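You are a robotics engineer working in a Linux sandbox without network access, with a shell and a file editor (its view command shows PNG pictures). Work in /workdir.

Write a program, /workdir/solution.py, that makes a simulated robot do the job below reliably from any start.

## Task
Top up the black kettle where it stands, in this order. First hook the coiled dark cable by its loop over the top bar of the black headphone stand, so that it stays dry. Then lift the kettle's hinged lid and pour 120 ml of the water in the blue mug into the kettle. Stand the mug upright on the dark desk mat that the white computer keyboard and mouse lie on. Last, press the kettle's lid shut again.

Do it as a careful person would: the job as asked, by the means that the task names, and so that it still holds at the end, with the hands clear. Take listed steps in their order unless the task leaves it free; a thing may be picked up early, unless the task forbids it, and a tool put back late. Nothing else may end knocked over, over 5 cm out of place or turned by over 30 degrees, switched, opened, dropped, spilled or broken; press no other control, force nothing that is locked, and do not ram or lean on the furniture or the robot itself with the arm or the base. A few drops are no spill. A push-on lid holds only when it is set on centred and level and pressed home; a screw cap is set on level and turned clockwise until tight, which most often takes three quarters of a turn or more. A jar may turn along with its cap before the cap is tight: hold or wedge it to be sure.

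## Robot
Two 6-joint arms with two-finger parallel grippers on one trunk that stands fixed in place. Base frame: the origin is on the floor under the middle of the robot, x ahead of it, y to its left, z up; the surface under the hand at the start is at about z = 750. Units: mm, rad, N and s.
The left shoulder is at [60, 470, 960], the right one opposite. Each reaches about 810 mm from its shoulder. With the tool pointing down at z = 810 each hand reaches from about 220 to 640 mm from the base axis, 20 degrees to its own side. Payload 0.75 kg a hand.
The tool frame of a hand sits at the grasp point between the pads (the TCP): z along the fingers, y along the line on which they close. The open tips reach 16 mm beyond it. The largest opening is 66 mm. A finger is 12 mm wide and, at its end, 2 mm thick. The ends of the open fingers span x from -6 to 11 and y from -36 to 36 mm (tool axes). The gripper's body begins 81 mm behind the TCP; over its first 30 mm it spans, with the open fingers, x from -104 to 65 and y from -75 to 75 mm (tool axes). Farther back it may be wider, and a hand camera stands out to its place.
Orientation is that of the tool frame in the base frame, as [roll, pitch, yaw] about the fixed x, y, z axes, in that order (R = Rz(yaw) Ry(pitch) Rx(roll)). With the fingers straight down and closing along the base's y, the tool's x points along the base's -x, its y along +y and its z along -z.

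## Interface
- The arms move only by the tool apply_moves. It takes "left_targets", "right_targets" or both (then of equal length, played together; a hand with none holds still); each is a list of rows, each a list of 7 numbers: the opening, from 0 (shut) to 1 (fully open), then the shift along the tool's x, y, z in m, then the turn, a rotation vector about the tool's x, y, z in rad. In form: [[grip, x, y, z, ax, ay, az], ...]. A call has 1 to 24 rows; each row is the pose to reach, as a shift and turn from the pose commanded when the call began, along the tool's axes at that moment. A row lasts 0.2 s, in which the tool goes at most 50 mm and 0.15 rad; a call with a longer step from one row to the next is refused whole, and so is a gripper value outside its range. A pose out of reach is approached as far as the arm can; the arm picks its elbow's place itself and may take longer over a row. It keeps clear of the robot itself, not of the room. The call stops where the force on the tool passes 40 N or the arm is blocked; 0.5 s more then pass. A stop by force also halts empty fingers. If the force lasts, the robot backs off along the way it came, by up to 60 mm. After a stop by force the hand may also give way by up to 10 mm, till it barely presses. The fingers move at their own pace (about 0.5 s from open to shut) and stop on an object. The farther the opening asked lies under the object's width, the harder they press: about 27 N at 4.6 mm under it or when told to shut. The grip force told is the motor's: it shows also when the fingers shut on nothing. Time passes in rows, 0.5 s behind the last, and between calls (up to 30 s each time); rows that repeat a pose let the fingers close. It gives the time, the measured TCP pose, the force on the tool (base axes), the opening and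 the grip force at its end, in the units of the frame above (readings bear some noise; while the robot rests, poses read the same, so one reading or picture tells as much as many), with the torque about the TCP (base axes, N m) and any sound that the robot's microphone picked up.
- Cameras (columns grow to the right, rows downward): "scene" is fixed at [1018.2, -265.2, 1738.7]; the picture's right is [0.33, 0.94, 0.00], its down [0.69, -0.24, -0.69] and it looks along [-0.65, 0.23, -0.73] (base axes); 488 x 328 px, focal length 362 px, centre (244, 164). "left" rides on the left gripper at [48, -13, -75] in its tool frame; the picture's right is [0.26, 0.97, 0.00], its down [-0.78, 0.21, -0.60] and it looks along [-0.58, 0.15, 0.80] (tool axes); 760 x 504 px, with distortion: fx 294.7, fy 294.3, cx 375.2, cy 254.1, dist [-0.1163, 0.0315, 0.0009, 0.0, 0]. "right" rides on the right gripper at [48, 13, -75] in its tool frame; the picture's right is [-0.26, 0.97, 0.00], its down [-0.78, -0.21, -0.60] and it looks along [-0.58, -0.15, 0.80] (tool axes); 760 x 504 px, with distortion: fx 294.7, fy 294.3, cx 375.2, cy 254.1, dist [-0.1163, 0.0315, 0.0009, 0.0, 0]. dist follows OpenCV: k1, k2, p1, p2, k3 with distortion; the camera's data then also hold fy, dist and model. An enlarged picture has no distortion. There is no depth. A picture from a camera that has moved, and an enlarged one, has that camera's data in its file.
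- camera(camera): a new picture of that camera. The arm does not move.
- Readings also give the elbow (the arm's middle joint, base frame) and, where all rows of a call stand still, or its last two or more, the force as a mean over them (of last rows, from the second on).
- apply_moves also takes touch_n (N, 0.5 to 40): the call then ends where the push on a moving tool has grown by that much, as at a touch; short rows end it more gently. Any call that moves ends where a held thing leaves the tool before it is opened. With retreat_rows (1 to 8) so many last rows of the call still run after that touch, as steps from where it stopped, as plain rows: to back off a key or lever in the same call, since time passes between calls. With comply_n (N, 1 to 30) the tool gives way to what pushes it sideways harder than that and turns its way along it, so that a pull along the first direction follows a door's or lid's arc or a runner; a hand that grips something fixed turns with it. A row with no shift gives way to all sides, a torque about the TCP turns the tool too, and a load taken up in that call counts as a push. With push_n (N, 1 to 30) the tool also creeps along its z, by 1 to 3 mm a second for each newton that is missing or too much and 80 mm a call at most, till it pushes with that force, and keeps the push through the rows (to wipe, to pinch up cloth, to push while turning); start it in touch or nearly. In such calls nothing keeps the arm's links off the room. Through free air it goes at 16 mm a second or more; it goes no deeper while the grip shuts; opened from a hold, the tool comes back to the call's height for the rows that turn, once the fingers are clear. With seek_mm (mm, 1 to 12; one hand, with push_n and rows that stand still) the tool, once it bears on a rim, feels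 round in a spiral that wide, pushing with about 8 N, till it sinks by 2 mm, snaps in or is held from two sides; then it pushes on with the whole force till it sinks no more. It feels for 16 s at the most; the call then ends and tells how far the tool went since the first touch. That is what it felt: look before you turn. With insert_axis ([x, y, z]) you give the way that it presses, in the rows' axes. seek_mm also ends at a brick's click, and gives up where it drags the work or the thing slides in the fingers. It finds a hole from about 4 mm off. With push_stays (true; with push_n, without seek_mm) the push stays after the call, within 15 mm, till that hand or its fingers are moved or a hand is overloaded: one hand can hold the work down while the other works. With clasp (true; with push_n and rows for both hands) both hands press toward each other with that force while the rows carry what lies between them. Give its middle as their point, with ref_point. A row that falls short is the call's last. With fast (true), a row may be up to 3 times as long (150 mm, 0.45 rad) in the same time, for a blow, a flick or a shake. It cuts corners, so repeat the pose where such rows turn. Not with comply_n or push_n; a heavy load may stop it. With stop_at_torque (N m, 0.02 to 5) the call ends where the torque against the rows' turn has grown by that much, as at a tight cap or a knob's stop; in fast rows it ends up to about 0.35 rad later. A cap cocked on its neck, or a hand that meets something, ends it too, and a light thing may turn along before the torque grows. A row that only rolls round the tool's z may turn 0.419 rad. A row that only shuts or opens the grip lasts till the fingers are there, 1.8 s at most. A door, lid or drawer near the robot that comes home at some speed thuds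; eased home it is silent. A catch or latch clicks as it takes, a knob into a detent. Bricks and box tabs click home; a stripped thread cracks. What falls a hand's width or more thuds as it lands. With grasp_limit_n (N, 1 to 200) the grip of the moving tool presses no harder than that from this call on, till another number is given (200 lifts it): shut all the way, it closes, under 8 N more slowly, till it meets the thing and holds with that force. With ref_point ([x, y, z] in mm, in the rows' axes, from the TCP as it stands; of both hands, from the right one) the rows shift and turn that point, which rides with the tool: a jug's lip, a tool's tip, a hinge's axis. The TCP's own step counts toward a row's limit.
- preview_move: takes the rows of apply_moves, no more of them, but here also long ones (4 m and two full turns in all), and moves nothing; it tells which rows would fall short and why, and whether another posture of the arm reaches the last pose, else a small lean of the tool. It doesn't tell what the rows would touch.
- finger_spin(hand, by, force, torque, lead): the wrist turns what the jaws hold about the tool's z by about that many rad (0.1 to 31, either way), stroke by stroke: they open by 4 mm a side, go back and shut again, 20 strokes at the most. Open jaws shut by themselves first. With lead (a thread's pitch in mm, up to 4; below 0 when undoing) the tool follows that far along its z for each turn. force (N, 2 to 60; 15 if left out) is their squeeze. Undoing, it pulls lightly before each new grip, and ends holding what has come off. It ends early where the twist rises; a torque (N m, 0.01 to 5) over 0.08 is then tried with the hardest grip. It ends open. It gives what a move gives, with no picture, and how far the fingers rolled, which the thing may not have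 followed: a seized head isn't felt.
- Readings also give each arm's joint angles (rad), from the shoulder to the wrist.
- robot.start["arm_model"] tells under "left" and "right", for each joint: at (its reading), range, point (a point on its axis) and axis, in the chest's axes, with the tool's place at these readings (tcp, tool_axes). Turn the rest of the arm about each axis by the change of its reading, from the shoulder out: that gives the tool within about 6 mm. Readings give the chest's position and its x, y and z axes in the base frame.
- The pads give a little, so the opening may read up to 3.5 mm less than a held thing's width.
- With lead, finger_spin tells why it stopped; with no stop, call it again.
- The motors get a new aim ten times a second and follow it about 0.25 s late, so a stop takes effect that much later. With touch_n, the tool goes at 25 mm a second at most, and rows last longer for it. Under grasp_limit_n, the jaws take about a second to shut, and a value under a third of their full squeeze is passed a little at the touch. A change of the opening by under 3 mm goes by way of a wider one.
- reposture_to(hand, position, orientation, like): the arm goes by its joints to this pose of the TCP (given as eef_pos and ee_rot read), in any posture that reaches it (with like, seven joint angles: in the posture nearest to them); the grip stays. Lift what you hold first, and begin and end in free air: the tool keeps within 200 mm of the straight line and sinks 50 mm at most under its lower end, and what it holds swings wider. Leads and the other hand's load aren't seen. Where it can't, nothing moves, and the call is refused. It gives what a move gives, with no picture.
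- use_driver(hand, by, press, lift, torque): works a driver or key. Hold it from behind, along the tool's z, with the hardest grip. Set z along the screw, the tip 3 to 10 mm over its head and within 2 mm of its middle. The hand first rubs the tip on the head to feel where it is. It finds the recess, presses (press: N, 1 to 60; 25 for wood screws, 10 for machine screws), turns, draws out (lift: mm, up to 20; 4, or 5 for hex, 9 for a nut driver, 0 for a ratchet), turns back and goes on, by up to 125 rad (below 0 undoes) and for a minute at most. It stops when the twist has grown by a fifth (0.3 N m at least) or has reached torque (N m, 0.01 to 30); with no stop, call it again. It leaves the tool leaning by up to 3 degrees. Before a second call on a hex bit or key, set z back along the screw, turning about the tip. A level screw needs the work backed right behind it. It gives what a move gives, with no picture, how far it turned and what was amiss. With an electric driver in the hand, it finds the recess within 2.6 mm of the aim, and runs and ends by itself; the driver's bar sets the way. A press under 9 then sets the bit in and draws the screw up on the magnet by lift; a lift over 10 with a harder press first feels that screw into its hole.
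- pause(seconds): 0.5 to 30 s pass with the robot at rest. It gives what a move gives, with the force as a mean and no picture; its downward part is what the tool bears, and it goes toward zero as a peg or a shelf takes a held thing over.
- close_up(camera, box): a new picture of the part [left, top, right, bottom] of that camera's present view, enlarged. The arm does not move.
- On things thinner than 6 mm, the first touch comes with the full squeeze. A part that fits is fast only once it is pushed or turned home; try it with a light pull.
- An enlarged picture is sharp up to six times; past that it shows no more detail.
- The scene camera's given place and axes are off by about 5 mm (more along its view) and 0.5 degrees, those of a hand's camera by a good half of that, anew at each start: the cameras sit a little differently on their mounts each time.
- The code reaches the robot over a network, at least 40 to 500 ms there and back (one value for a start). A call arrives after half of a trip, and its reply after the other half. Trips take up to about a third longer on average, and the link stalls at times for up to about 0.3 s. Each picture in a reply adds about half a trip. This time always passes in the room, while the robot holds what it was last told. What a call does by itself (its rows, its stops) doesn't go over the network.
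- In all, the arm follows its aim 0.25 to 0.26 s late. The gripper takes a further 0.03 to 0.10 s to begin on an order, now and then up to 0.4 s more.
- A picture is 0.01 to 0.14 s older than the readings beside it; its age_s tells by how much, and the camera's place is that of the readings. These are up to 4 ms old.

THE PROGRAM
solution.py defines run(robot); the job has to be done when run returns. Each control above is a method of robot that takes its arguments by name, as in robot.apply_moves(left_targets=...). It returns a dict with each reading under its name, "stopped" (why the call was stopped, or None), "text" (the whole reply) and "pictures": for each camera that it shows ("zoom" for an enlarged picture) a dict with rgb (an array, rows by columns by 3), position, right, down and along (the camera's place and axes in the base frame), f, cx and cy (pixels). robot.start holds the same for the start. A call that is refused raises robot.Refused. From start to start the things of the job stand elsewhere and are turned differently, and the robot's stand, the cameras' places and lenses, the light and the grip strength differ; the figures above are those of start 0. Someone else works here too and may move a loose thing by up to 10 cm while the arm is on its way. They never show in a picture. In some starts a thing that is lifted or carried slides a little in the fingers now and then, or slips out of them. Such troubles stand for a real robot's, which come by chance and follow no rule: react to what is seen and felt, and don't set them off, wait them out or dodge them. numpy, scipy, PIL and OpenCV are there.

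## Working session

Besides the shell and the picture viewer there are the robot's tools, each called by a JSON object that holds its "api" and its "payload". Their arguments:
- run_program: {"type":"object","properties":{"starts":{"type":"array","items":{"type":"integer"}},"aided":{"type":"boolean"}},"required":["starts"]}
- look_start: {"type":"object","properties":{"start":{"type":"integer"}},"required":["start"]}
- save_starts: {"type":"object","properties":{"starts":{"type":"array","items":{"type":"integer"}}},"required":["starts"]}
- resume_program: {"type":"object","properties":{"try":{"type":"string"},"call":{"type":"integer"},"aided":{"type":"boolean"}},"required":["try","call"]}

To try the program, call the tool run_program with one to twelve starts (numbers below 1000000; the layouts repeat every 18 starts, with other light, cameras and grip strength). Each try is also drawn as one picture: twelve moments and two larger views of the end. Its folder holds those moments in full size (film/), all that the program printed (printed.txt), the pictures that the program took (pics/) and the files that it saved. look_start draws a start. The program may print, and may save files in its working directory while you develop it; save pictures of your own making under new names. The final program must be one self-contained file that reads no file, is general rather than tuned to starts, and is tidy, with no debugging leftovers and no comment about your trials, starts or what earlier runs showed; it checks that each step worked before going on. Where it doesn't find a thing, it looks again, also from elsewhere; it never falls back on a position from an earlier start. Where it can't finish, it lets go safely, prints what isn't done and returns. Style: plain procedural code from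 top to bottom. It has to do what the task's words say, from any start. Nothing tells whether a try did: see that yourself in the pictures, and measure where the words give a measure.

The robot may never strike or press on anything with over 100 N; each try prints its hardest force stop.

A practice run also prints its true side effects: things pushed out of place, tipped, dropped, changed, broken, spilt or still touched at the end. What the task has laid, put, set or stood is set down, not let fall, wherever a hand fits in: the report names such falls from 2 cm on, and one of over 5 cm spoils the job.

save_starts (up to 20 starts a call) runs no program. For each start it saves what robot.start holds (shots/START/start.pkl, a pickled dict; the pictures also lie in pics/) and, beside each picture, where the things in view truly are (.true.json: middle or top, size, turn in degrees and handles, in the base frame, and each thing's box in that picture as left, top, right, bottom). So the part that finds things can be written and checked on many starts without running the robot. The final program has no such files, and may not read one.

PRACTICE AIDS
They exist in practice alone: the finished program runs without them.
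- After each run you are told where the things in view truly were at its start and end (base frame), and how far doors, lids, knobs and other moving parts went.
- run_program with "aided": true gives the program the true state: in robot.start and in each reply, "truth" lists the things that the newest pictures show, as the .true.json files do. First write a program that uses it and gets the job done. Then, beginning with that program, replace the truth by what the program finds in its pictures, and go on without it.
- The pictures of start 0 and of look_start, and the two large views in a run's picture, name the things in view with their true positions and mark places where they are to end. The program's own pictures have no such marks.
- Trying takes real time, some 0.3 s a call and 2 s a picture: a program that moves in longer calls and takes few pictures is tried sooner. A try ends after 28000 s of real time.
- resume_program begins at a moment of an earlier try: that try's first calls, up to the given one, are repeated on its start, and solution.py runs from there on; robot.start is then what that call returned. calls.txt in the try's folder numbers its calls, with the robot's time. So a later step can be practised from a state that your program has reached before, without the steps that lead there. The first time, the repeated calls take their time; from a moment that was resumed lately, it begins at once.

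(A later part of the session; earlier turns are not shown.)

```bash
cd /workdir/dev; cat p1_arm.py p2_calib.py
```

```text
"""Hook the cable on the stand, open the kettle, pour 120 ml, stand the mug on the mat, shut the lid.

The arms are first calibrated against the scene camera on the pattern of the desk. The things are
found by fitting their outlines to the pictures, and every move is planned clear of them.
Units: mm, rad, ml. Poses are 4 x 4 matrices; most functions take whole arrays of them.
"""
from itertools import product
from types import SimpleNamespace

import cv2
import numpy as np
from scipy import ndimage
from scipy.spatial.transform import Rotation

HANDS = ("left", "right")
X, Y, Z = np.eye(3)
DEG = np.pi / 180
DESK = 750.0


# ---------------------------------------------------------------- geometry

def unit(v):
    return v / np.maximum(np.linalg.norm(v, axis=-1, keepdims=True), 1e-9)


def heading(angle):
    return np.stack([np.cos(angle), np.sin(angle), np.zeros_like(angle)], -1)


def wrap(angle):
    return (angle + np.pi) % (2 * np.pi) - np.pi


def turn(axis, angle):
    """Pose that turns about an axis through the origin."""
    k = np.cross(np.eye(3), np.asarray(axis)[..., None, :])
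    angle = np.asarray(angle, float)[..., None, None]
    rotation = np.eye(3) + np.sin(angle) * k + (1 - np.cos(angle)) * (k @ k)
    out = np.zeros(rotation.shape[:-2] + (4, 4))
    out[..., :3, :3], out[..., 3, 3] = rotation, 1
    return out


def shift(x, y=None, z=None):
    """Pose that shifts by a vector, or by three parts."""
    v = np.asarray(x, float) if y is None else np.stack(np.broadcast_arrays(x, y, z), -1)
    out = np.tile(np.eye(4), v.shape[:-1] + (1, 1))
    out[..., :3, 3] = v
    return out


def twist(x):
    """Pose from a rotation vector and a shift."""
    return shift(x[3:]) @ turn(unit(x[:3]), np.linalg.norm(x[:3]))


def inverse(pose):
    out = np.array(pose)
    out[..., :3, :3] = np.swapaxes(pose[..., :3, :3], -1, -2)
    out[..., :3, 3:] = -out[..., :3, :3] @ pose[..., :3, 3:]
    return out


def placed(pose, points):
    return points @ np.swapaxes(pose[..., :3, :3], -1, -2) + pose[..., None, :3, 3]


def gap(a, b):
    """Distance and angle between poses."""
    cosine = ((a[..., :3, :3] * b[..., :3, :3]).sum((-1, -2)) - 1) / 2
    return np.linalg.norm(a[..., :3, 3] - b[..., :3, 3], axis=-1), np.arccos(np.clip(cosine, -1, 1))


def between(a, b, count):
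    """Poses along the straight way from a to b."""
    s = np.linspace(0, 1, count)
    spin = Rotation.from_matrix(a[:3, :3].T @ b[:3, :3]).as_rotvec()
    return shift(np.outer(s, b[:3, 3] - a[:3, 3])) @ a @ turn(unit(spin), s * np.linalg.norm(spin))


def least_squares(errors, start, spread, outlier, rounds=5):
    """Robust Gauss-Newton fit that keeps the unknowns within about `spread` of zero."""
    x, spread = np.array(start, float), np.asarray(spread, float)
    for _ in range(rounds):
        e = errors(x)
        slope = np.column_stack([errors(x + 1e-3 * step) - e for step in np.diag(spread)]) * 1e3
        weighted = slope.T / (1 + (e / outlier) ** 2)
        x -= spread * np.linalg.solve(weighted @ slope + np.eye(len(x)), weighted @ e + x / spread)
    return x


# ---------------------------------------------------------------- arms

JOINTS = [0, 1, 3, 4, 5, 6]
PLAY = np.array([0.22, 0.95, 0.45, 0.18, 0.2, 0.32]) * DEG   # half the lag that friction leaves in a joint
DROOP = np.array([0, 0.2, 0.09, 0.7, 0.5, 0]) * DEG          # sag for each N m of the arm's own weight
FULL_OPEN = 66.0


def make_arm(start, hand):
    model = start["arm_model"][hand]
    points, ranges = np.array(model["point"]), np.array(model["range"])[JOINTS]
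    upper = points[3] - points[1]
    outward = np.cross(model["axis"][1], Z)
    return SimpleNamespace(
        hand=hand, side=np.sign(model["axis"][0][2]), low=ranges[:, 0], high=ranges[:, 1],
        shoulder=np.round(start["chest position"]) + points[1], upper=np.linalg.norm(upper),
        crank=np.arctan2(upper @ outward, upper[2]) - model["at"][1],
        fore=np.linalg.norm(points[5] - points[3]), reach=np.linalg.norm(model["tcp"] - points[5]),
        offsets=np.zeros(6), mount=np.eye(4), order=None, lean=np.zeros(6), bias=np.zeros(6),
        opening=FULL_OPEN, load=None)


def links(arm, q):
    """Frames at the shoulder, the elbow and the wrist, and the tool's pose."""
    q = np.moveaxis(q, -1, 0)
    shoulder = shift(arm.shoulder) @ turn(Z, arm.side * q[0]) @ turn(Y, q[1] + arm.crank)
    elbow = shoulder @ shift(0, 0, arm.upper) @ turn(Y, q[2] - arm.crank)
    wrist = elbow @ shift(0, 0, arm.fore) @ turn(Z, arm.side * q[3]) @ turn(Y, q[4])
    return shoulder, elbow, wrist, wrist @ shift(0, 0, arm.reach) @ turn(Z, arm.side * q[5])


def tool_at(arm, q):
    return links(arm, q)[3]


def joints_for(arm, pose):
    """Joint angles for tool poses, and how far each keeps from any limit (below 0: out of reach)."""
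    wrist = pose[..., :3, 3] - arm.reach * pose[..., :3, 2] - arm.shoulder
    swing = np.arctan2(wrist[..., 1], wrist[..., 0])
    out = np.hypot(wrist[..., 0], wrist[..., 1])
    cosine = ((wrist ** 2).sum(-1) - arm.upper ** 2 - arm.fore ** 2) / (2 * arm.upper * arm.fore)
    bend = np.arccos(np.clip(cosine, -1, 1))
    rise = np.arctan2(out, wrist[..., 2]) - np.arctan2(arm.fore * np.sin(bend), arm.upper + arm.fore * np.cos(bend))
    r = inverse(turn(Z, swing) @ turn(Y, rise + bend)) @ pose
    q = np.stack([arm.side * swing, rise - arm.crank, bend + arm.crank,
                  arm.side * np.arctan2(r[..., 1, 2], r[..., 0, 2]), np.arccos(np.clip(r[..., 2, 2], -1, 1)),
                  arm.side * np.arctan2(r[..., 2, 1], -r[..., 2, 0])], -1)
    return q, joint_room(arm, q)


def joint_room(arm, q):
    """Least angle left to a joint's end, to a stretched elbow or to a straight wrist."""
    ends = np.minimum(q - arm.low, arm.high - q).min(-1) - 4 * DEG
    return np.minimum.reduce([ends, (q[..., 2] - arm.crank - 32 * DEG) / 1.5, q[..., 4] - 14 * DEG,
                              100 * DEG - np.abs(q[..., 0])])


def droop(arm, q):
    shoulder, elbow, wrist, _ = links(arm, q)
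    s, e, w = (frame[..., :3, 3] / 1000 for frame in (shoulder, elbow, wrist))
    hand = w + 0.07 * wrist[..., :3, 2]
    at_wrist = np.cross(hand - w, -8.8 * Z)
    at_elbow = np.cross(hand - e, -8.8 * Z) + np.cross((w - e) / 2, -6.9 * Z)
    at_shoulder = at_elbow + np.cross(e - s, -19.6 * Z)
    pairs = [(at_shoulder, Z), (at_shoulder, shoulder[..., :3, 1]), (at_elbow, shoulder[..., :3, 1]),
             (at_wrist, arm.side * elbow[..., :3, 2]), (at_wrist, wrist[..., :3, 1]), (at_wrist, wrist[..., :3, 2])]
    return DROOP * np.stack([(torque * axis).sum(-1) for torque, axis in pairs], -1)


def note(w, reply):
    """Keeps the newest readings."""
    for arm in w.arms.values():
        if arm.hand + "_eef_pos" not in reply:
            continue
        arm.read = shift(reply[arm.hand + "_eef_pos"])
        arm.read[:3, :3] = Rotation.from_euler("xyz", reply[arm.hand + "_ee_rot"]).as_matrix()
        arm.motors = np.array(reply[arm.hand + "_joint angles"])[JOINTS]
        arm.width = reply[arm.hand + "_width"]
    return reply


def joints_now(arm):
    return arm.motors + arm.offsets


def true_tool(arm, motors, read, offsets):
    return tool_at(arm, motors + offsets) @ inverse(tool_at(arm, motors)) @ read


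def tool_now(arm):
    return true_tool(arm, arm.motors, arm.read, arm.offsets)


def anchor(w, arm):
    """Orders the arm to where it is, so that the pose that rows count from is known."""
    arm.order = arm.motors - droop(arm, arm.motors) - arm.bias
    arm.lean = np.zeros(6)
    pose = tool_at(arm, arm.order)
    note(w, w.robot.reposture_to(hand=arm.hand, position=pose[:3, 3].tolist(),
                                 orientation=Rotation.from_matrix(pose[:3, :3]).as_euler("xyz").tolist(),
                                 like=np.insert(arm.order, 2, 0).tolist()))


def send(w, arm, orders, **options):
    """Plays motor angles as rows; tells why they were stopped, if they were."""
    way = [arm.order]
    for q in orders:
        far, turned = gap(tool_at(arm, way[-1]), tool_at(arm, q))
        way.extend(np.linspace(way[-1], q, int(max(far / 46, turned / 0.14)) + 2)[1:])
    for first in range(1, len(way), 24):
        steps = inverse(tool_at(arm, arm.order)) @ tool_at(arm, np.array(way[first:first + 24]))
        rows = np.column_stack([np.full(len(steps), arm.opening / FULL_OPEN), steps[:, :3, 3] / 1000,
                                Rotation.from_matrix(steps[:, :3, :3]).as_rotvec()])
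        reply = note(w, w.robot.apply_moves(**{arm.hand + "_targets": rows.tolist()}, **options))
        arm.order = way[first + len(steps) - 1]
        if reply["stopped"]:
            anchor(w, arm)
            return reply["stopped"]
    return None


def play(w, arm, path, **options):
    """Goes to one joint goal a row, leading each joint by its friction and sag."""
    goals, orders = np.vstack([joints_now(arm), path]) - arm.offsets, []
    for before, goal in zip(goals, goals[1:]):
        arm.lean = np.clip(arm.lean + (goal - before) / (0.15 * DEG), -1, 1)
        orders.append(goal - droop(arm, goal) - arm.bias + PLAY * arm.lean)
    return send(w, arm, orders, **options)


def follow(w, arm, path, pace=30.0, learn=True, **options):
    """Follows a dense joint path at up to `pace` mm a row; in free air it learns from where it comes to rest."""
    path = np.vstack([joints_now(arm), path])
    poses = tool_at(arm, path)
    far, turned = gap(poses[:-1], poses[1:])
    length = np.r_[0, np.cumsum(np.maximum.reduce([far, 250 * turned, 200 * np.abs(np.diff(path, axis=0)).max(1)]))]
    calls = int(length[-1] / (pace * 13)) + 1
    count = max(3, int(1.6 * length[-1] / calls / pace) + 1)
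    progress = (1 - np.cos(np.pi * np.arange(1, count + 1) / count)) / 2
    for call in range(calls):
        goals = np.column_stack([np.interp((call + progress) * length[-1] / calls, length, column) for column in path.T])
        stopped = play(w, arm, goals, **options)
        if stopped:
            return stopped
        if learn:
            arm.bias += 0.7 * (joints_now(arm) - goals[-1]) * (np.abs(arm.lean) > 0.9)
    return None


def grip(w, arm, opening, **options):
    """Moves the fingers alone and gives the width that they reach."""
    arm.opening = opening
    send(w, arm, [arm.order] * 3, **options)
    return arm.width


# ---------------------------------------------------------------- pictures

def take(w, camera, box=None):
    """A new view: the picture with its lens and the camera's true pose."""
    reply = w.robot.camera(camera=camera) if box is None else w.robot.close_up(camera=camera, box=box)
    picture = note(w, reply)["pictures"][camera if box is None else "zoom"]
    given = shift(picture["position"])
    given[:3, :3] = Rotation.from_matrix(np.column_stack([picture[k] for k in ("right", "down", "along")])).as_matrix()
    view = SimpleNamespace(camera=camera, rgb=picture["rgb"], given=given, f=picture["f"], cache={},
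                           fy=picture.get("fy", picture["f"]), cx=picture["cx"] - 0.5, cy=picture["cy"] - 0.5,
                           dist=np.array(picture.get("dist", np.zeros(5))))
    if camera != "scene":
        arm = w.arms[camera]
        view.motors, view.width = arm.motors, arm.width
        view.on_tool = w.on_tool[camera]
    locate_view(w, view)
    return view


def locate_view(w, view):
    if view.camera == "scene":
        view.pose = view.given @ w.scene_error
    else:
        arm = w.arms[view.camera]
        view.tool = true_tool(arm, view.motors, view.given @ inverse(view.on_tool), arm.offsets)
        view.pose = view.tool @ view.on_tool @ arm.mount


def project(view, points, pose=None):
    """Pixels of base points, and whether they lie in the picture."""
    pose = view.pose if pose is None else pose
    local = (points - pose[:3, 3]) @ pose[:3, :3]
    depth = np.maximum(local[..., 2], 1.0)
    x, y = local[..., 0] / depth, local[..., 1] / depth
    if view.dist.any():
        k1, k2, p1, p2, k3 = view.dist
        r2 = x * x + y * y
        scale = 1 + r2 * (k1 + r2 * (k2 + r2 * k3))
        x, y = (x * scale + 2 * p1 * x * y + p2 * (r2 + 2 * x * x), y * scale + p1 * (r2 + 2 * y * y) + 2 * p2 * x * y)
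    u, v = view.cx + view.f * x, view.cy + view.fy * y
    height, width = view.rgb.shape[:2]
    return np.stack([u, v], -1), (depth > 1) & (u >= 0) & (v >= 0) & (u <= width - 1) & (v <= height - 1)


def rays_of(view, pixels):
    """Directions of pixels in the camera's axes."""
    lens = np.array([[view.f, 0, view.cx], [0, view.fy, view.cy], [0, 0, 1]])
    flat = cv2.undistortPointsIter(np.reshape(pixels, (-1, 1, 2)).astype(float), lens, view.dist, None, None,
                                   (cv2.TERM_CRITERIA_COUNT, 20, 0))[:, 0]
    return np.column_stack([flat, np.ones(len(flat))])


def on_level(pose, rays, height):
    """Where a camera's rays meet a level plane."""
    way = rays @ pose[:3, :3].T
    return pose[:3, 3] + way * ((height - pose[2, 3]) / way[:, 2])[:, None]


def sample(image, pixels):
    flat = np.clip(pixels, -9, 9999).astype(np.float32).reshape(-1, 2)
    padded = np.pad(flat, ((0, -len(flat) % 512), (0, 0))).reshape(-1, 512, 2)
    values = cv2.remap(image, padded, None, cv2.INTER_LINEAR, borderMode=cv2.BORDER_REPLICATE)
    return values.reshape((-1,) + image.shape[2:])[:len(flat)].reshape(pixels.shape[:-1] + image.shape[2:])


def blur(image, sigma):
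    return cv2.GaussianBlur(np.asarray(image, np.float32), (0, 0), sigma)


def zoom_on(w, camera, centre, radius):
    """An enlarged view of a ball around a base point; None if the camera doesn't see it."""
    whole = SimpleNamespace(**vars(w.whole[camera]))
    if camera != "scene":
        arm = w.arms[camera]
        whole.pose = tool_now(arm) @ w.on_tool[camera] @ arm.mount
    else:
        locate_view(w, whole)
    pixels, seen = project(whole, centre + radius * np.vstack([np.zeros(3), np.eye(3), -np.eye(3)]))
    if not seen[0]:
        return None
    size = np.array(whole.rgb.shape[1::-1], float)
    half = size / 2 * np.clip(np.abs(pixels - pixels[0]).max() * 2 / size[1], 1 / 6, 1)
    middle = np.clip(pixels[0], half, size - half)
    return take(w, camera, np.r_[middle - half, middle + half].tolist())


# ---------------------------------------------------------------- the desk as a map, and calibration

CELL = 2.0
PLAN = np.stack(np.meshgrid(np.arange(60, 1000, CELL), np.arange(-950, 950, CELL), [DESK], indexing="ij"), -1)[:, :, 0]
MAT_THICKNESS, MAT_DEPTH = 3.0, 320.0


def from_above(views, pose=None):
    """The views laid on the desk's plane, and where they cover it."""
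    total, count = 0, 0
    for view in views:
        pixels, seen = project(view, PLAN, pose)
        total = total + sample(view.rgb, pixels) * seen[..., None].astype(np.float32)
        count = count + seen
    return total / np.maximum(count, 1)[..., None], count > 0


def cell_of(points):
    return tuple(np.clip(np.round((points[..., k] - PLAN[0, 0, k]) / CELL).astype(int), 0, PLAN.shape[k] - 1) for k in (0, 1))


def band(image, known, fine, coarse):
    shade = np.log(image.mean(-1) + 3) * known
    return (blur(shade, fine) / (blur(known, fine) + 1e-6) - blur(shade, coarse) / (blur(known, coarse) + 1e-6)) * known


def leather(image, known):
    """The faint pattern of the desk's cover, blanked wherever something else shows."""
    other = (np.abs(band(image, known, 1, 3)) > 0.06) | (image.mean(-1) > 170) | ~known
    plain = ~ndimage.maximum_filter(other, 7)
    return np.clip(band(image, plain, 1, 6), -0.1, 0.1).astype(np.float32), plain


def match_patches(pattern, plain, chart, reach, least):
    """Desk points of a view's patches, where the map has them, and how alike they are."""
    half, found = 16, []
    edge = half + reach
    usable = (ndimage.uniform_filter(plain * 1.0, 2 * half) > 0.7) & (ndimage.uniform_filter(chart[1] * 1.0, 2 * half) > 0.3)
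    for i, j in product(range(edge, pattern.shape[0] - edge, 12), range(edge, pattern.shape[1] - edge, 12)):
        patch = pattern[i - half:i + half + 1, j - half:j + half + 1]
        if not usable[i, j] or patch.std() < 0.006:
            continue
        alike = cv2.matchTemplate(chart[0][i - edge:i + edge + 1, j - edge:j + edge + 1], patch, cv2.TM_CCORR_NORMED)
        _, best, _, (v, u) = cv2.minMaxLoc(alike)
        if best > least and min(u, v) > 0 and max(u, v) < 2 * reach:
            peak = [u + peak_offset(*alike[u - 1:u + 2, v]), v + peak_offset(*alike[u, v - 1:v + 2]), reach]
            found.append(np.r_[PLAN[i, j], PLAN[i, j] + CELL * (np.array(peak) - reach), best])
    found = np.reshape(found, (-1, 7))
    return found[:, :3], found[:, 3:6], found[:, 6]


def peak_offset(before, at, after):
    return 0.5 * (before - after) / np.minimum(before - 2 * at + after, -1e-9)


def agreeing(eye, seen, mapped, alike):
    """The largest set of matches that one small turn of the camera explains."""
    a, b = unit(seen - eye), unit(mapped - eye)
    best = np.zeros(len(a), bool)
    for pair in np.random.default_rng(0).integers(len(a), size=(200, 2)):
        if np.linalg.norm(a[pair[0]] - a[pair[1]]) > 0.05:
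            spin = Rotation.align_vectors(b[pair], a[pair])[0]
            fits = np.linalg.norm(spin.apply(a) - b, axis=1) < 0.02
            if spin.magnitude() < 0.2 and alike[fits].sum() > alike[best].sum():
                best = fits
    return best


def register(w, view, stages=((36, 0.5, 8), (8, 0.5, 3), (4, 0.6, 2))):
    """Matches a hand's view to the map: the camera's pose, its rays and their points on the map."""
    pose, x = view.pose, np.zeros(6)
    for reach, least, tolerance in stages:
        seen, mapped, alike = match_patches(*leather(*from_above([view], pose)), w.chart, reach, least)
        keep = agreeing(pose[:3, 3], seen, mapped, alike) if reach > 20 and len(seen) else alike > 0
        if keep.sum() < 10:
            return None
        rays, mapped = placed(inverse(pose), seen[keep]), mapped[keep]

        def errors(x):
            return (on_level(view.pose @ twist(x), rays, DESK) - mapped)[:, :2].ravel()
        for outlier in (20 * tolerance if reach > 20 else tolerance, tolerance / 2):
            x = least_squares(errors, x, [0.1] * 3 + [30] * 3, outlier, 4)
        pose = view.pose @ twist(x)
    good = np.linalg.norm(errors(x).reshape(-1, 2), axis=1) < tolerance
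    return (pose, rays[good], mapped[good]) if good.sum() >= 40 and good.mean() > 0.5 else None


def surface_height(w, points):
    if w.mat is None:
        return np.full(len(points), DESK)
    return DESK + MAT_THICKNESS * ((points - w.mat.edge) @ w.mat.inward > 0)


def calibrate(w):
    """Fits the joints' offsets and the three cameras' mounts to all matches; gives the misfit in mm."""
    spread = np.r_[[0.008] * 3, 4, 4, 7, np.tile(np.r_[np.array([0.5, 0.6, 0.6, 2.5, 2, 3]) * DEG, [0.005] * 3, 2.5, 2.5, 4], 2)]
    scene = w.whole["scene"].given
    sets = []
    for view, rays, mapped in w.matches:
        pick = np.linspace(0, len(rays) - 1, min(len(rays), 70)).astype(int)
        sets.append((view, rays[pick], placed(inverse(scene), mapped[pick]), surface_height(w, mapped[pick])))

    def adopt(x):
        w.scene_error = twist(x[:6])
        for arm, part in zip(w.arms.values(), x[6:].reshape(2, 12)):
            arm.offsets, arm.mount = part[:6].copy(), twist(part[6:])

    def errors(x):
        adopt(x)
        out = []
        for view, rays, scene_rays, height in sets:
            locate_view(w, view)
            out.append((on_level(view.pose, rays, height) - on_level(scene @ w.scene_error, scene_rays, height))[:, :2])
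        return np.concatenate(out).ravel() / 4
    x = least_squares(errors, least_squares(errors, np.zeros(30), spread, 100, 2), spread, 0.7, 4)
    misfit = 4 * np.median(np.abs(errors(x)))
    for view in w.views:
        locate_view(w, view)
    return misfit


def aimed(position, target, roll):
    """Tool poses at positions, pointing at targets; at roll 0 the camera is on the robot's side."""
    way = unit(np.asarray(target, float) - position)
    tilt = turn(unit(np.cross(-Z, way)), np.arccos(np.clip(-way[..., 2], -1, 1)))
    return shift(position) @ tilt @ turn(Z, roll) @ turn(Y, np.pi)


def joint_line(a, b):
    return np.linspace(a, b, int(np.abs(b - a).max() / (2 * DEG)) + 2)


def rest_joints(arm):
    """Folded over the robot's own base, out of the scene camera's way."""
    inward = arm.side * 55 * DEG
    spot = arm.shoulder + 200 * heading(inward) + 200 * Z
    return joints_for(arm, aimed(spot, spot - Z, inward))[0]


# Right hand's place (x, y, z), the desk point that it aims at (x, y) and its roll in degrees; the left is its mirror image.
SURVEY = [((300, -200, 1110), (340, -200), 20), ((420, -200, 1110), (400, 0), 110), ((330, -120, 1110), (520, 0), -20),
          ((440, -340, 1110), (360, -260), -90), ((400, -520, 1110), (400, -350), 80), ((290, -400, 1110), (480, -400), 0)]
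SURVEY_MORE = [((420, -250, 1100), (420, -100), 60), ((350, -250, 1100), (300, -50), -40), ((450, -380, 1100), (480, -200), 120)]


def survey(w):
    """Maps the desk with the scene camera, looks it over with both hands and calibrates them."""
    for arm in w.arms.values():
        anchor(w, arm)
        follow(w, arm, joint_line(joints_now(arm), rest_joints(arm)), 45)
    w.whole["scene"] = take(w, "scene")
    size = np.array(w.whole["scene"].rgb.shape[1::-1])
    pixels, seen = project(w.whole["scene"], PLAN[90:380:10, 125:-125:10])
    for corner in product(range(3), range(3)):
        low, high = np.array(corner) * size * 0.32, (np.array(corner) * 0.32 + 0.36) * size
        if (seen & (pixels > low).all(-1) & (pixels < high).all(-1)).sum() > 10:
            w.views.append(take(w, "scene", np.r_[low, high].tolist()))
    w.chart = leather(*from_above(w.views))
    for arm in w.arms.values():
        mirror, matched = np.array([1, arm.side, 1]), 0
        for number, (spot, target, roll) in enumerate(SURVEY + SURVEY_MORE):
            if number >= len(SURVEY) and matched >= 5:
                break
            goal = joints_for(arm, aimed(mirror * spot, mirror * (*target, DESK), arm.side * roll * DEG))[0]
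            follow(w, arm, joint_line(joints_now(arm), goal), 45)
            view = w.whole[arm.hand] = take(w, arm.hand)
            w.views.append(view)
            found = register(w, view)
            if found:
                w.matches.append((view, *found[1:]))
                matched += 1
        follow(w, arm, joint_line(joints_now(arm), rest_joints(arm)), 45)
        if matched < 3:
            raise RuntimeError(f"the {arm.hand} hand's pictures can't be matched to the desk")
    if calibrate(w) > 2.5:
        raise RuntimeError("the arms can't be calibrated")


def make_world(robot):
    w = SimpleNamespace(robot=robot, arms={hand: make_arm(robot.start, hand) for hand in HANDS}, scene_error=np.eye(4),
                        on_tool={}, whole={}, views=[], matches=[], chart=None, mat=None, things={}, lid=0.0)
    note(w, robot.start)
    for hand, arm in w.arms.items():
        picture = robot.start["pictures"][hand]
        given = shift(picture["position"])
        given[:3, :3] = Rotation.from_matrix(np.column_stack([picture[k] for k in ("right", "down", "along")])).as_matrix()
        w.on_tool[hand] = inverse(arm.read) @ given
    return w
```

```bash
cd /workdir/dev; cat p3_things.py
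```

```text
# ---------------------------------------------------------------- shapes of the things
# Each has its origin on the desk under its axis. Its x points to the kettle's or the mug's handle, to the
# tip of the stand's bar or to the cable's plugs.

def spaced(corners, step):
    """Points along a polyline and its directions there."""
    corners = np.array(corners, float)
    length = np.r_[0, np.cumsum(np.linalg.norm(np.diff(corners, axis=0), axis=1))]
    marks = (np.arange(int(length[-1] / step) + 1) + 0.5) * length[-1] / (int(length[-1] / step) + 1)
    ahead, behind = (np.column_stack([np.interp(marks + d, length, c) for c in corners.T]) for d in (0.3, -0.3))
    return (ahead + behind) / 2, unit(ahead - behind)


def arc(radius, z, first=0, last=360):
    return radius * heading(np.linspace(first, last, 61) * DEG) + z * Z


def make_shape(edges=(), rods=(), cones=(), circles=(), step=6.0):
    """edges: polylines; rods: (polyline, radius); cones: (x, lower z, its radius, upper z, its radius)."""
    lines = [spaced(edge, step) for edge in edges]
    tubes = [np.column_stack([*spaced(line, step)]) for line, _ in rods]
    tubes = [np.column_stack([t, np.tile([radius, 0], (len(t), 1))]) for t, (_, radius) in zip(tubes, rods)]
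    for x, z0, r0, z1, r1 in cones:
        if z1 - z0 > 25:
            at, way = spaced([(x, 0, z0), (x, 0, z1)], step)
            tubes.append(np.column_stack([at, way, np.interp(at[:, 2], (z0, z1), (r0, r1)), np.full(len(at), (r1 - r0) / (z1 - z0))]))
    points, tubes = np.vstack([p for p, _ in lines]), np.vstack(tubes + [np.zeros((0, 8))])
    extent = np.vstack([points, tubes[:, :3]])
    middle = (extent.min(0) + extent.max(0)) / 2
    return SimpleNamespace(
        points=points, ways=np.vstack([d for _, d in lines]), cones=cones, circles=circles, tubes=tubes,
        middle=middle, size=np.linalg.norm(extent - middle, axis=1).max() + 25,
        rods=[(np.array(a, float), np.array(b, float), r) for line, r in rods for a, b in zip(line, line[1:])])


MUG_RADIUS, MUG_HEIGHT, MUG_BORE, MUG_FLOOR = 39.0, 95.0, 35.0, 6.0
MUG = make_shape(
    edges=[arc(MUG_RADIUS - 1.2, MUG_HEIGHT - 0.4), arc(MUG_RADIUS - 1, 1)], cones=[(0, 0, MUG_RADIUS, MUG_HEIGHT - 1, MUG_RADIUS)],
    rods=[([(41, y, 76), (50, y, 80), (60, y, 76), (68, y, 66), (71, y, 54), (68, y, 40), (60, y, 27), (50, y, 20), (41, y, 16)], 4)
          for y in (-3, 3)],
    circles=[(MUG_RADIUS - 1.2, MUG_HEIGHT)], step=4.0)

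RIM, RIM_RADIUS, HINGE, KNOB, LID_OPEN = 196.0, 59.0, np.array([62.0, 0, 199]), np.array([-13.0, 0, 221]), 82 * DEG
SPOUT = [(-30, 51, RIM), (-46, 35, RIM), (-60, 19, RIM), (-72, 8, RIM), (-77, 0, RIM)]
KETTLE = make_shape(
    edges=[arc(RIM_RADIUS, RIM, -120, 120), SPOUT, SPOUT * np.array([1, -1, 1]), arc(77, 4)],
    cones=[(0, 0, 78, RIM - 2, RIM_RADIUS), (-45, 170, 20, RIM - 2, 30)],
    rods=[([(66, 0, 174), (100, 0, 173), (117, 0, 166), (126, 0, 150), (129, 0, 70), (122, 0, 52), (105, 0, 43), (78, 0, 42)], 11.5),
          ([(40, -69, 22), (55, -95, 22)], 8)],
    circles=[(RIM_RADIUS, RIM), (77, 4)])
LID = make_shape(
    edges=[arc(57.5, 200, -133, 133), [(-39, -41, 200), (-39, 41, 200)], arc(11, KNOB[2]) + KNOB[0] * X],
    cones=[(9, 198, 48, 204, 46), (KNOB[0], 205, 5, 225, 11)], step=4.0)

BAR, BAR_RADIUS, POST, BEND, TIP = 262.0, 8.0, -36.0, 52.0, np.array([66.0, 0, 272])
STAND = make_shape(
    edges=[arc(65, 8)], cones=[(0, 0, 65, 8, 65)], circles=[(65, 8)],
    rods=[([(POST, 0, 12), (POST, 0, BAR - 8)], 6.5), ([(POST + 4, 0, BAR), (BEND, 0, BAR), TIP], BAR_RADIUS)], step=5.0)

COIL, COIL_HALF, COIL_Z = 29.5, 5.0, 6.0
CABLE = make_shape(
    edges=[[(53, y, 6), (85, y, 5)] for y in (17.5, 6.5, -8.5, -15.5)] + [[(86, 7, 5), (86, 17, 5)], [(86, -9, 5), (86, -15, 5)]],
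    rods=[([tuple(p) for p in arc(COIL, COIL_Z)[::3]], COIL_HALF), ([(36, 15, 4), (42, 12, 4), (52, 12, 4)], 1.3),
          ([(35, -15, 4), (42, -12, 4), (52, -12, 4)], 1.3)],
    circles=[(COIL - COIL_HALF, COIL_Z), (COIL + COIL_HALF, COIL_Z)], step=3.0)
SHAPES = {"kettle": KETTLE, "mug": MUG, "stand": STAND, "cable": CABLE, "lid": LID}


def lid_pose(kettle, angle):
    return kettle @ shift(HINGE) @ turn(Y, angle) @ shift(-HINGE)


def distance_to(shape, points):
    """Signed distance of points, in a shape's own axes, from its solids."""
    nearest = np.full(points.shape[:-1], 1e4)
    for x, z0, r0, z1, r1 in shape.cones:
        z = points[..., 2]
        side = np.hypot(points[..., 0] - x, points[..., 1]) - np.interp(z, (z0, z1), (r0, r1))
        end = np.maximum(z0 - z, z - z1)
        nearest = np.minimum(nearest, np.where((side > 0) & (end > 0), np.hypot(side, end), np.maximum(side, end)))
    for a, b, radius in shape.rods:
        along = np.clip((points - a) @ (b - a) / ((b - a) @ (b - a)), 0, 1)
        nearest = np.minimum(nearest, np.linalg.norm(points - a - along[..., None] * (b - a), axis=-1) - radius)
    return nearest


def behind_cones(shape, points, eye):
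    """Whether a shape's thick parts hide points from an eye, all in its own axes."""
    steps = np.array([3, 6, 10, 15, 22, 30, 45, 60, 80, 100, 125, 150, 180, 220, 260, 300, 350.0])
    steps = np.minimum(steps, np.linalg.norm(eye - points, axis=1)[:, None])
    along = points[:, None] + steps[..., None] * unit(eye - points)[:, None]
    return (distance_to(SimpleNamespace(cones=shape.cones, rods=()), along) < -1.0).any(1)


# A finger as two convex solids: faces (a, b, c, d) with a x + b y + c z + d < 0 inside, and y counted outward from its pad.
FINGER_SOLIDS = np.array([[[0, -1, -0.075, 1.2], [0, 1, 0.39, -8.2], [0, 0, 1, -16], [-1, 0, 0.33, -10.3], [1, 0.38, 0.33, -13], [0, 0, -1, -49]],
                          [[0, -1, -0.075, 1.2], [0, 1, 0, -26], [0, 0, 1, 45], [-1, 0, 0, -30], [1, 0, 0, -24], [0, 0, -1, -72]]])


def behind_fingers(view, points):
    hidden = np.zeros(len(points), bool)
    if view.camera == "scene":
        return hidden
    local = placed(inverse(view.tool), np.vstack([view.pose[:3, 3], points]))
    for side, faces in product((-1, 1), FINGER_SOLIDS):
        outside = (local * [1, side, 1] - view.width / 2 * Y) @ faces[:, :3].T + faces[:, 3] - 2.0
        slope = outside[1:] - outside[0]
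        cross = -outside[0] / np.where(np.abs(slope) < 1e-9, 1e-9, slope)
        hidden |= np.where(slope < 0, cross, 0).max(1) < np.where(slope >= 0, cross, 1).min(1).clip(max=1)
    return hidden


def outline(shape, eye):
    """Points and directions of the edges that a shape shows to an eye, in its own axes."""
    at, way, radius, slope = shape.tubes[:, :3], shape.tubes[:, 3:6], shape.tubes[:, 6], shape.tubes[:, 7]
    height = ((eye - at) * way).sum(1)
    toward = eye - at - height[:, None] * way
    cosine = (radius + slope * height) / np.maximum(np.linalg.norm(toward, axis=1), 1e-6)
    keep = (np.abs(cosine) < 0.95) & (np.abs(height) < 8 * np.linalg.norm(toward, axis=1))
    points, ways = [shape.points], [shape.ways]
    for side in (-1, 1):
        sine = side * np.sqrt(1 - np.minimum(cosine ** 2, 1))
        out = cosine[:, None] * unit(toward) + sine[:, None] * np.cross(way, unit(toward))
        points.append((at + radius[:, None] * out)[keep])
        ways.append((way + slope[:, None] * out)[keep])
    points, ways = np.vstack(points), np.vstack(ways)
    shown = ~behind_cones(shape, points, eye)
    return points[shown], ways[shown]


def visible_outline(view, shape, pose, blockers=()):
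    """The outline's points in view: in the shape's axes, as pixels, and the edge's normal there."""
    eye = view.pose[None, :3, 3]
    points, ways = outline(shape, placed(inverse(pose), eye)[0])
    base = placed(pose, points)
    pixels, seen = project(view, base)
    seen &= ~behind_fingers(view, base)
    for other, at in blockers:
        seen &= ~behind_cones(other, placed(inverse(at), base), placed(inverse(at), eye)[0])
    along = unit(project(view, placed(pose, points + 0.5 * ways))[0] - pixels)
    return points[seen], pixels[seen], along[seen][:, ::-1] * [-1, 1]


# ---------------------------------------------------------------- finding the things

def tensor(rgb, sigma):
    """Strength and doubled direction of the colour edges of a picture."""
    shade = blur(np.log(rgb.astype(np.float32) + 8), sigma)
    gx, gy = (cv2.Sobel(shade, cv2.CV_32F, *order, scale=1 / 8) for order in ((1, 0), (0, 1)))
    return np.dstack([(gx * gx + gy * gy).mean(-1), (gx * gx - gy * gy).mean(-1), (2 * gx * gy).mean(-1)])


def edges_of(view):
    if "edges" not in view.cache:
        view.cache["edges"] = tensor(view.rgb, 0.9)
    return view.cache["edges"]


def lined_up(edges, normals):
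    """From -1 to 1: how well clear edges have these normals."""
    nx, ny = normals[..., 0], normals[..., 1]
    return (edges[..., 1] * (nx * nx - ny * ny) + edges[..., 2] * 2 * nx * ny) / (edges[..., 0] + 0.014 ** 2)


def support(views, parts, blockers=(), slack=1.0):
    """Share of the outlines of (shape, pose) parts that the views show as edges, give or take `slack` mm."""
    total, count = 0.0, 0
    for view, (shape, pose) in product(views, parts):
        points, pixels, normals = visible_outline(view, shape, pose, blockers)
        if len(points):
            size = slack * view.f / np.linalg.norm(placed(pose, points) - view.pose[:3, 3], axis=1)
            across = pixels[:, None] + (size[:, None] * np.linspace(-1, 1, 5))[..., None] * normals[:, None]
            total += (np.maximum(lined_up(sample(edges_of(view), across), normals[:, None]), 0) ** 3).max(1).sum()
            count += len(points)
    return total / (count + 30)


def edge_matches(view, shape, pose, reach, blockers):
    """Outline points with the likeliest edge within `reach` mm: points, edge pixels, normals, mm for a pixel."""
    points, pixels, normals = visible_outline(view, shape, pose, blockers)
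    if not len(points):
        return points, pixels, normals, np.zeros(0)
    size = np.linalg.norm(placed(pose, points) - view.pose[:3, 3], axis=1) / view.f
    steps = np.linspace(-1, 1, 2 * int(np.clip(reach / np.median(size), 4, 40)) + 1)
    offsets = np.maximum(reach / size, 2.5)[:, None] * steps
    edges = sample(edges_of(view), pixels[:, None] + offsets[..., None] * normals[:, None])
    strength = np.sqrt(edges[..., 0])
    worth = np.maximum(lined_up(edges, normals[:, None]), 0) ** 3 * strength ** 0.4 * np.exp(-steps ** 2)
    worth[:, 1:-1] *= (strength[:, 1:-1] >= strength[:, :-2]) & (strength[:, 1:-1] >= strength[:, 2:])
    rows, best = np.arange(len(points)), worth[:, 1:-1].argmax(1) + 1
    fine = peak_offset(strength[rows, best - 1], strength[rows, best], strength[rows, best + 1]).clip(-1, 1)
    found = pixels + (offsets[rows, best] + fine * (offsets[:, 1] - offsets[:, 0]))[:, None] * normals
    keep = worth[rows, best] > 0.015
    return points[keep], found[keep], normals[keep], size[keep]


GLAZE = 37.9   # radius of the line on the rim where the white inside meets the blue outside


def mug_edges(eye):
    """Edges of the mug's blue that an eye sees, in its own axes: points, directions, and the ways out of the blue."""
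    out = heading(np.arange(0, 360, 3) * DEG)
    edges = [(GLAZE * out + (MUG_HEIGHT - 0.7) * Z, np.cross(Z, out), Z - out)] * int(eye[2] > MUG_HEIGHT + 15)
    far = np.hypot(*eye[:2])
    if far > 1.5 * MUG_RADIUS:
        front = out[out @ eye > 1.2 * MUG_RADIUS]
        edges.append(((MUG_RADIUS - 1.5) * front + 3.5 * Z, np.cross(Z, front), front - Z))
        heights = np.arange(8, MUG_HEIGHT - 6, 2.0)[:, None]
        for side in heading(np.arctan2(eye[1], eye[0]) + np.array([-1, 1]) * np.arccos(MUG_RADIUS / far)):
            edges.append(((MUG_RADIUS - 1.2 + 0.016 * heights) * side + heights * Z, np.ones_like(heights) * Z, np.ones_like(heights) * side))
    return [np.vstack([edge[k] for edge in edges] + [np.zeros((0, 3))]) for k in range(3)]


def blue_of(view):
    if "blue" not in view.cache:
        colour = blur(view.rgb, 0.8)
        view.cache["blue"] = (colour[..., 2] - colour[..., 0]) / (blur(colour.mean(-1), 12) + 12)
    return view.cache["blue"]


def blue_matches(view, shape, pose, reach, blockers):
    """Like edge_matches, for the borders of the mug's blue."""
    points, ways, outward = mug_edges(placed(inverse(pose), view.pose[None, :3, 3])[0])
    pixels, seen = project(view, placed(pose, points))
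    normals = unit(project(view, placed(pose, points + 0.5 * ways))[0] - pixels)[:, ::-1] * [-1, 1]
    normals *= np.sign((normals * (project(view, placed(pose, points + 0.5 * outward))[0] - pixels)).sum(1, keepdims=True))
    size = np.linalg.norm(placed(pose, points) - view.pose[:3, 3], axis=1) / view.f
    steps = np.linspace(-1, 1, 121)
    offsets = np.maximum(reach / size, 5)[:, None] * steps
    across = pixels[:, None] + offsets[..., None] * normals[:, None]
    inside, outside = (sample(blue_of(view), across + d * normals[:, None]) for d in (-1.5, 1.5))
    fall = (inside - outside) * (inside > 0.03)
    rows, best = np.arange(len(points)), (fall * np.exp(-0.7 * steps ** 2)).argmax(1)
    keep = seen & (fall[rows, best] > 0.12)
    return points[keep], across[rows, best][keep], normals[keep], size[keep]


def fit_outline(views, parts_at, spread, reaches, blockers=(), matcher=edge_matches):
    """The unknowns x for which the (shape, pose) parts of parts_at(x) lie on the views' edges."""
    x = np.zeros(len(spread))
    for reach in reaches:
        found = [(view, k, *matcher(view, shape, pose, reach, blockers))
                 for view, (k, (shape, pose)) in product(views, enumerate(parts_at(x)))]

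        def errors(x):
            parts = parts_at(x)
            return np.concatenate([((project(view, placed(parts[k][1], points))[0] - pixels) * normals).sum(1) * size / 2
                                   for view, k, points, pixels, normals, size in found])
        x = least_squares(errors, x, spread, reach / 8, 3)
    return x


def parts_of(w, name, pose):
    parts = [(SHAPES[name], pose)]
    return parts + [(LID, lid_pose(pose, w.lid))] if name == "kettle" else parts


def blockers_for(w, name):
    return [(SHAPES[other], pose) for other, pose in w.things.items() if other != name and other in ("kettle", "mug")]


def fit_standing(w, name, views, pose, reaches, spread=(20, 20, 0.01, 0.4)):
    """Fits the place and the turn of a thing that stands upright."""
    def moved(x):
        return shift(x[:3]) @ pose @ turn(Z, x[3])
    return moved(fit_outline(views, lambda x: parts_of(w, name, moved(x)), spread, reaches, blockers_for(w, name)))


def fit_rim(view, mug, reaches, tilt=0.15):
    """Fits the mug's place and tilt to the borders of its blue; also gives the share of the rim that shows."""
    def moved(x):
        return mug @ shift(0, 0, 85) @ twist(np.r_[x[:2], 0, x[2:]]) @ shift(0, 0, -85)
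    pose = moved(fit_outline([view], lambda x: [(MUG, moved(x))], [tilt, tilt, 10, 10, 10], reaches, matcher=blue_matches))
    points, pixels, normals, size = blue_matches(view, MUG, pose, 1.5, ())
    miss = ((project(view, placed(pose, points))[0] - pixels) * normals).sum(1) * size
    return pose, np.sum((np.abs(miss) < 0.7) & (points[:, 2] > MUG_HEIGHT - 1)) / 120


def circle_votes(views, circles, grid):
    """For each point of a desk grid, how clearly the views show level circles around it."""
    votes = 0
    for radius, z in circles:
        span = np.arange(-int(radius / CELL) - 4, int(radius / CELL) + 5) * CELL
        dy, dx = np.meshgrid(span, span, indexing="ij")
        band = np.exp(-0.5 * ((np.hypot(dx, dy) - radius) / 2.0) ** 2) / (dx ** 2 + dy ** 2 + 1)
        field, cover = 0, 0
        for view in views:
            pixels, seen = project(view, grid + z * Z)
            if seen.any():
                edges = tensor(sample(view.rgb, pixels), 0.7)
                seen = ndimage.minimum_filter(seen, 5)
                field = field + edges[..., 1:] * (seen / (edges[..., 0] + 0.02 ** 2))[..., None]
                cover = cover + seen
        if np.any(cover):
            total = (band * (dx ** 2 + dy ** 2)).sum()
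            votes = votes + (cv2.filter2D(field[..., 0], -1, band * (dx ** 2 - dy ** 2) / total)
                             + cv2.filter2D(field[..., 1], -1, band * 2 * dx * dy / total)) / np.sqrt(blur(cover, radius / CELL / 2) + 1)
    return votes + np.zeros(grid.shape[:2])


def blueness(views, pose):
    """Share of the mug's side that shows blue, in the view where it is greatest."""
    best = 0.0
    for view in views:
        facing = np.arctan2(*(view.pose[:3, 3] - pose[:3, 3])[1::-1])
        side = pose[:3, 3] + np.vstack([MUG_RADIUS * heading(facing + np.linspace(-0.7, 0.7, 5)) + z * Z for z in (30, 50, 70)])
        pixels, seen = project(view, side)
        colour = sample(view.rgb, pixels).astype(float)
        best = max(best, np.mean(seen & (colour[:, 2] > 1.3 * colour[:, 0] + 3)))
    return best


def search(w, name, views, near=None, within=140):
    """The likeliest pose of a standing thing in the views and its support; near: only around this point."""
    grid = PLAN[60:320, 100:-100]
    if near is not None:
        i, j = cell_of(near)
        cells = int((within + 90) / CELL)
        grid = PLAN[max(i - cells, 0):i + cells, max(j - cells, 0):j + cells]
    votes = circle_votes(views, SHAPES[name].circles, grid)
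    peaks = (votes == ndimage.maximum_filter(votes, 9)) & (votes > 0)
    if near is not None:
        peaks &= np.linalg.norm((grid - near)[..., :2], axis=-1) < within
    spots = grid[peaks][np.argsort(-votes[peaks])]
    if name == "mug":
        spots = [spot for spot in spots[:12] if blueness(views, shift(spot)) > 0.3]
    blockers, best = blockers_for(w, name), (None, 0.0)
    for spot in spots[:3]:
        seeing = [view for view in views if project(view, spot + np.outer([0, 100, 200], Z))[1].any()]
        seeing = sorted(seeing, key=lambda view: np.linalg.norm(view.pose[:3, 3] - spot) / view.f)[:8]
        turns = shift(spot) @ turn(Z, np.arange(0, 360, 8) * DEG)
        worth = np.array([support(seeing, parts_of(w, name, pose), blockers, 4) for pose in turns])
        tops = np.flatnonzero(worth == ndimage.maximum_filter(worth, 5, mode="wrap"))
        for k in tops[np.argsort(-worth[tops])][:2]:
            pose = fit_standing(w, name, seeing, turns[k], (7, 4, 2.5))
            best = max(best, (pose, support(seeing, parts_of(w, name, pose), blockers, 1.5)), key=lambda b: b[1])
        if best[1] > 0.6:
            break
    return best


def find_mat(w):
    """The mat shows as a long, thin, dark line with the white keyboard behind it; also maps how far the things on it are."""
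    maps, ridge, cover = [], 0, 0
    for view in w.views:
        if view.camera != "scene":
            image, seen = from_above([view])
            seen &= ~behind_fingers(view, PLAN.reshape(-1, 3)).reshape(seen.shape)
            maps.append(np.ma.array(image.mean(-1), mask=~seen)[::2, ::2])
            shade = np.log(image.mean(-1) + 3)
            before, behind = np.roll(shade, 2, 0), np.roll(shade, -2, 0)
            even = ndimage.minimum_filter(seen, 7) & (np.abs(before - behind) < 0.2) & (before < np.log(170))
            ridge, cover = ridge + even * np.clip(np.minimum(before, behind) - shade, 0, 0.15), cover + even
    ridge = blur(ridge / (cover + 1), 0.6)
    yaw, depth = np.meshgrid(np.arange(-15, 15, 0.2) * DEG, np.arange(380, 720, 1.0))
    along = np.arange(-500, 700, 4.0)
    best = np.argmax([ridge[cell_of(d * X + along[:, None] * heading(row + np.pi / 2)[:, None])].mean(-1)
                      for row, d in zip(yaw, depth[:, 0])])
    inward, edge = heading(yaw.flat[best]), depth.flat[best] * X + DESK * Z
    line = ndimage.median_filter(ridge[cell_of(edge + along[:, None] * np.cross(Z, inward))], 21)
    shown = along[line > max(0.5 * np.percentile(line, 75), 0.012)]
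    shade = np.ma.median(np.ma.stack(maps), 0).filled(255).repeat(2, 0).repeat(2, 1)
    inside = (PLAN - edge) @ inward
    white = (blur(shade, 1.5) > 2 * np.median(shade[(np.abs(inside) < 100) & (np.abs(PLAN[..., 1]) < 500)])) & (inside > 0)
    if len(shown) < 100 or white[(inside < MAT_DEPTH) & (PLAN[..., 1] > shown.min())].sum() < 2000:
        return None
    return SimpleNamespace(edge=edge, inward=inward, ends=(shown.min(), shown.max()),
                           clutter=CELL * ndimage.distance_transform_edt(~white & (inside < MAT_DEPTH)))


def water_level(view, mug):
    """Height in the mug's middle of the level at which its far wall loses red, and how clear that step is."""
    eye = placed(inverse(mug), view.pose[None, :3, 3])[0]
    out = MUG_BORE * heading(np.arctan2(-eye[1], -eye[0]) + np.arange(-60, 61, 2) * DEG)
    levels = np.arange(MUG_FLOOR + 1, MUG_HEIGHT - 8, 0.25)
    wall = out + (levels[:, None] - out @ mug[2, :3] / mug[2, 2])[..., None] * Z
    mouth = wall + ((MUG_HEIGHT - wall[..., 2:]) / (eye[2] - wall[..., 2:])) * (eye - wall)
    points = placed(mug, wall.reshape(-1, 3))
    pixels, seen = project(view, points)
    colour = sample(blur(view.rgb, 0.8), pixels).reshape(wall.shape)
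    seen = ((seen & ~behind_fingers(view, points)).reshape(wall.shape[:2]) & (colour[..., 0] < 245)
            & (np.hypot(mouth[..., 0], mouth[..., 1]) < MUG_BORE - 1.5) & (wall[..., 2] > MUG_FLOOR + 0.5))
    red = ndimage.uniform_filter1d(np.log((colour[..., 0] + 5) / (colour[..., 1] + 5)), 9, 0)
    seen = ndimage.minimum_filter1d(seen, 25, 0, mode="constant")
    step = (np.clip(np.roll(red, -8, 0) - np.roll(red, 8, 0), -0.09, 0.09) * seen).sum(1) / (seen.sum(1) + 8)
    top = step > step.max() - 0.15 * np.abs(step.max()) - 1e-6
    top &= np.abs(levels - levels[step.argmax()]) < 4
    return levels[top].mean(), step.max()
```

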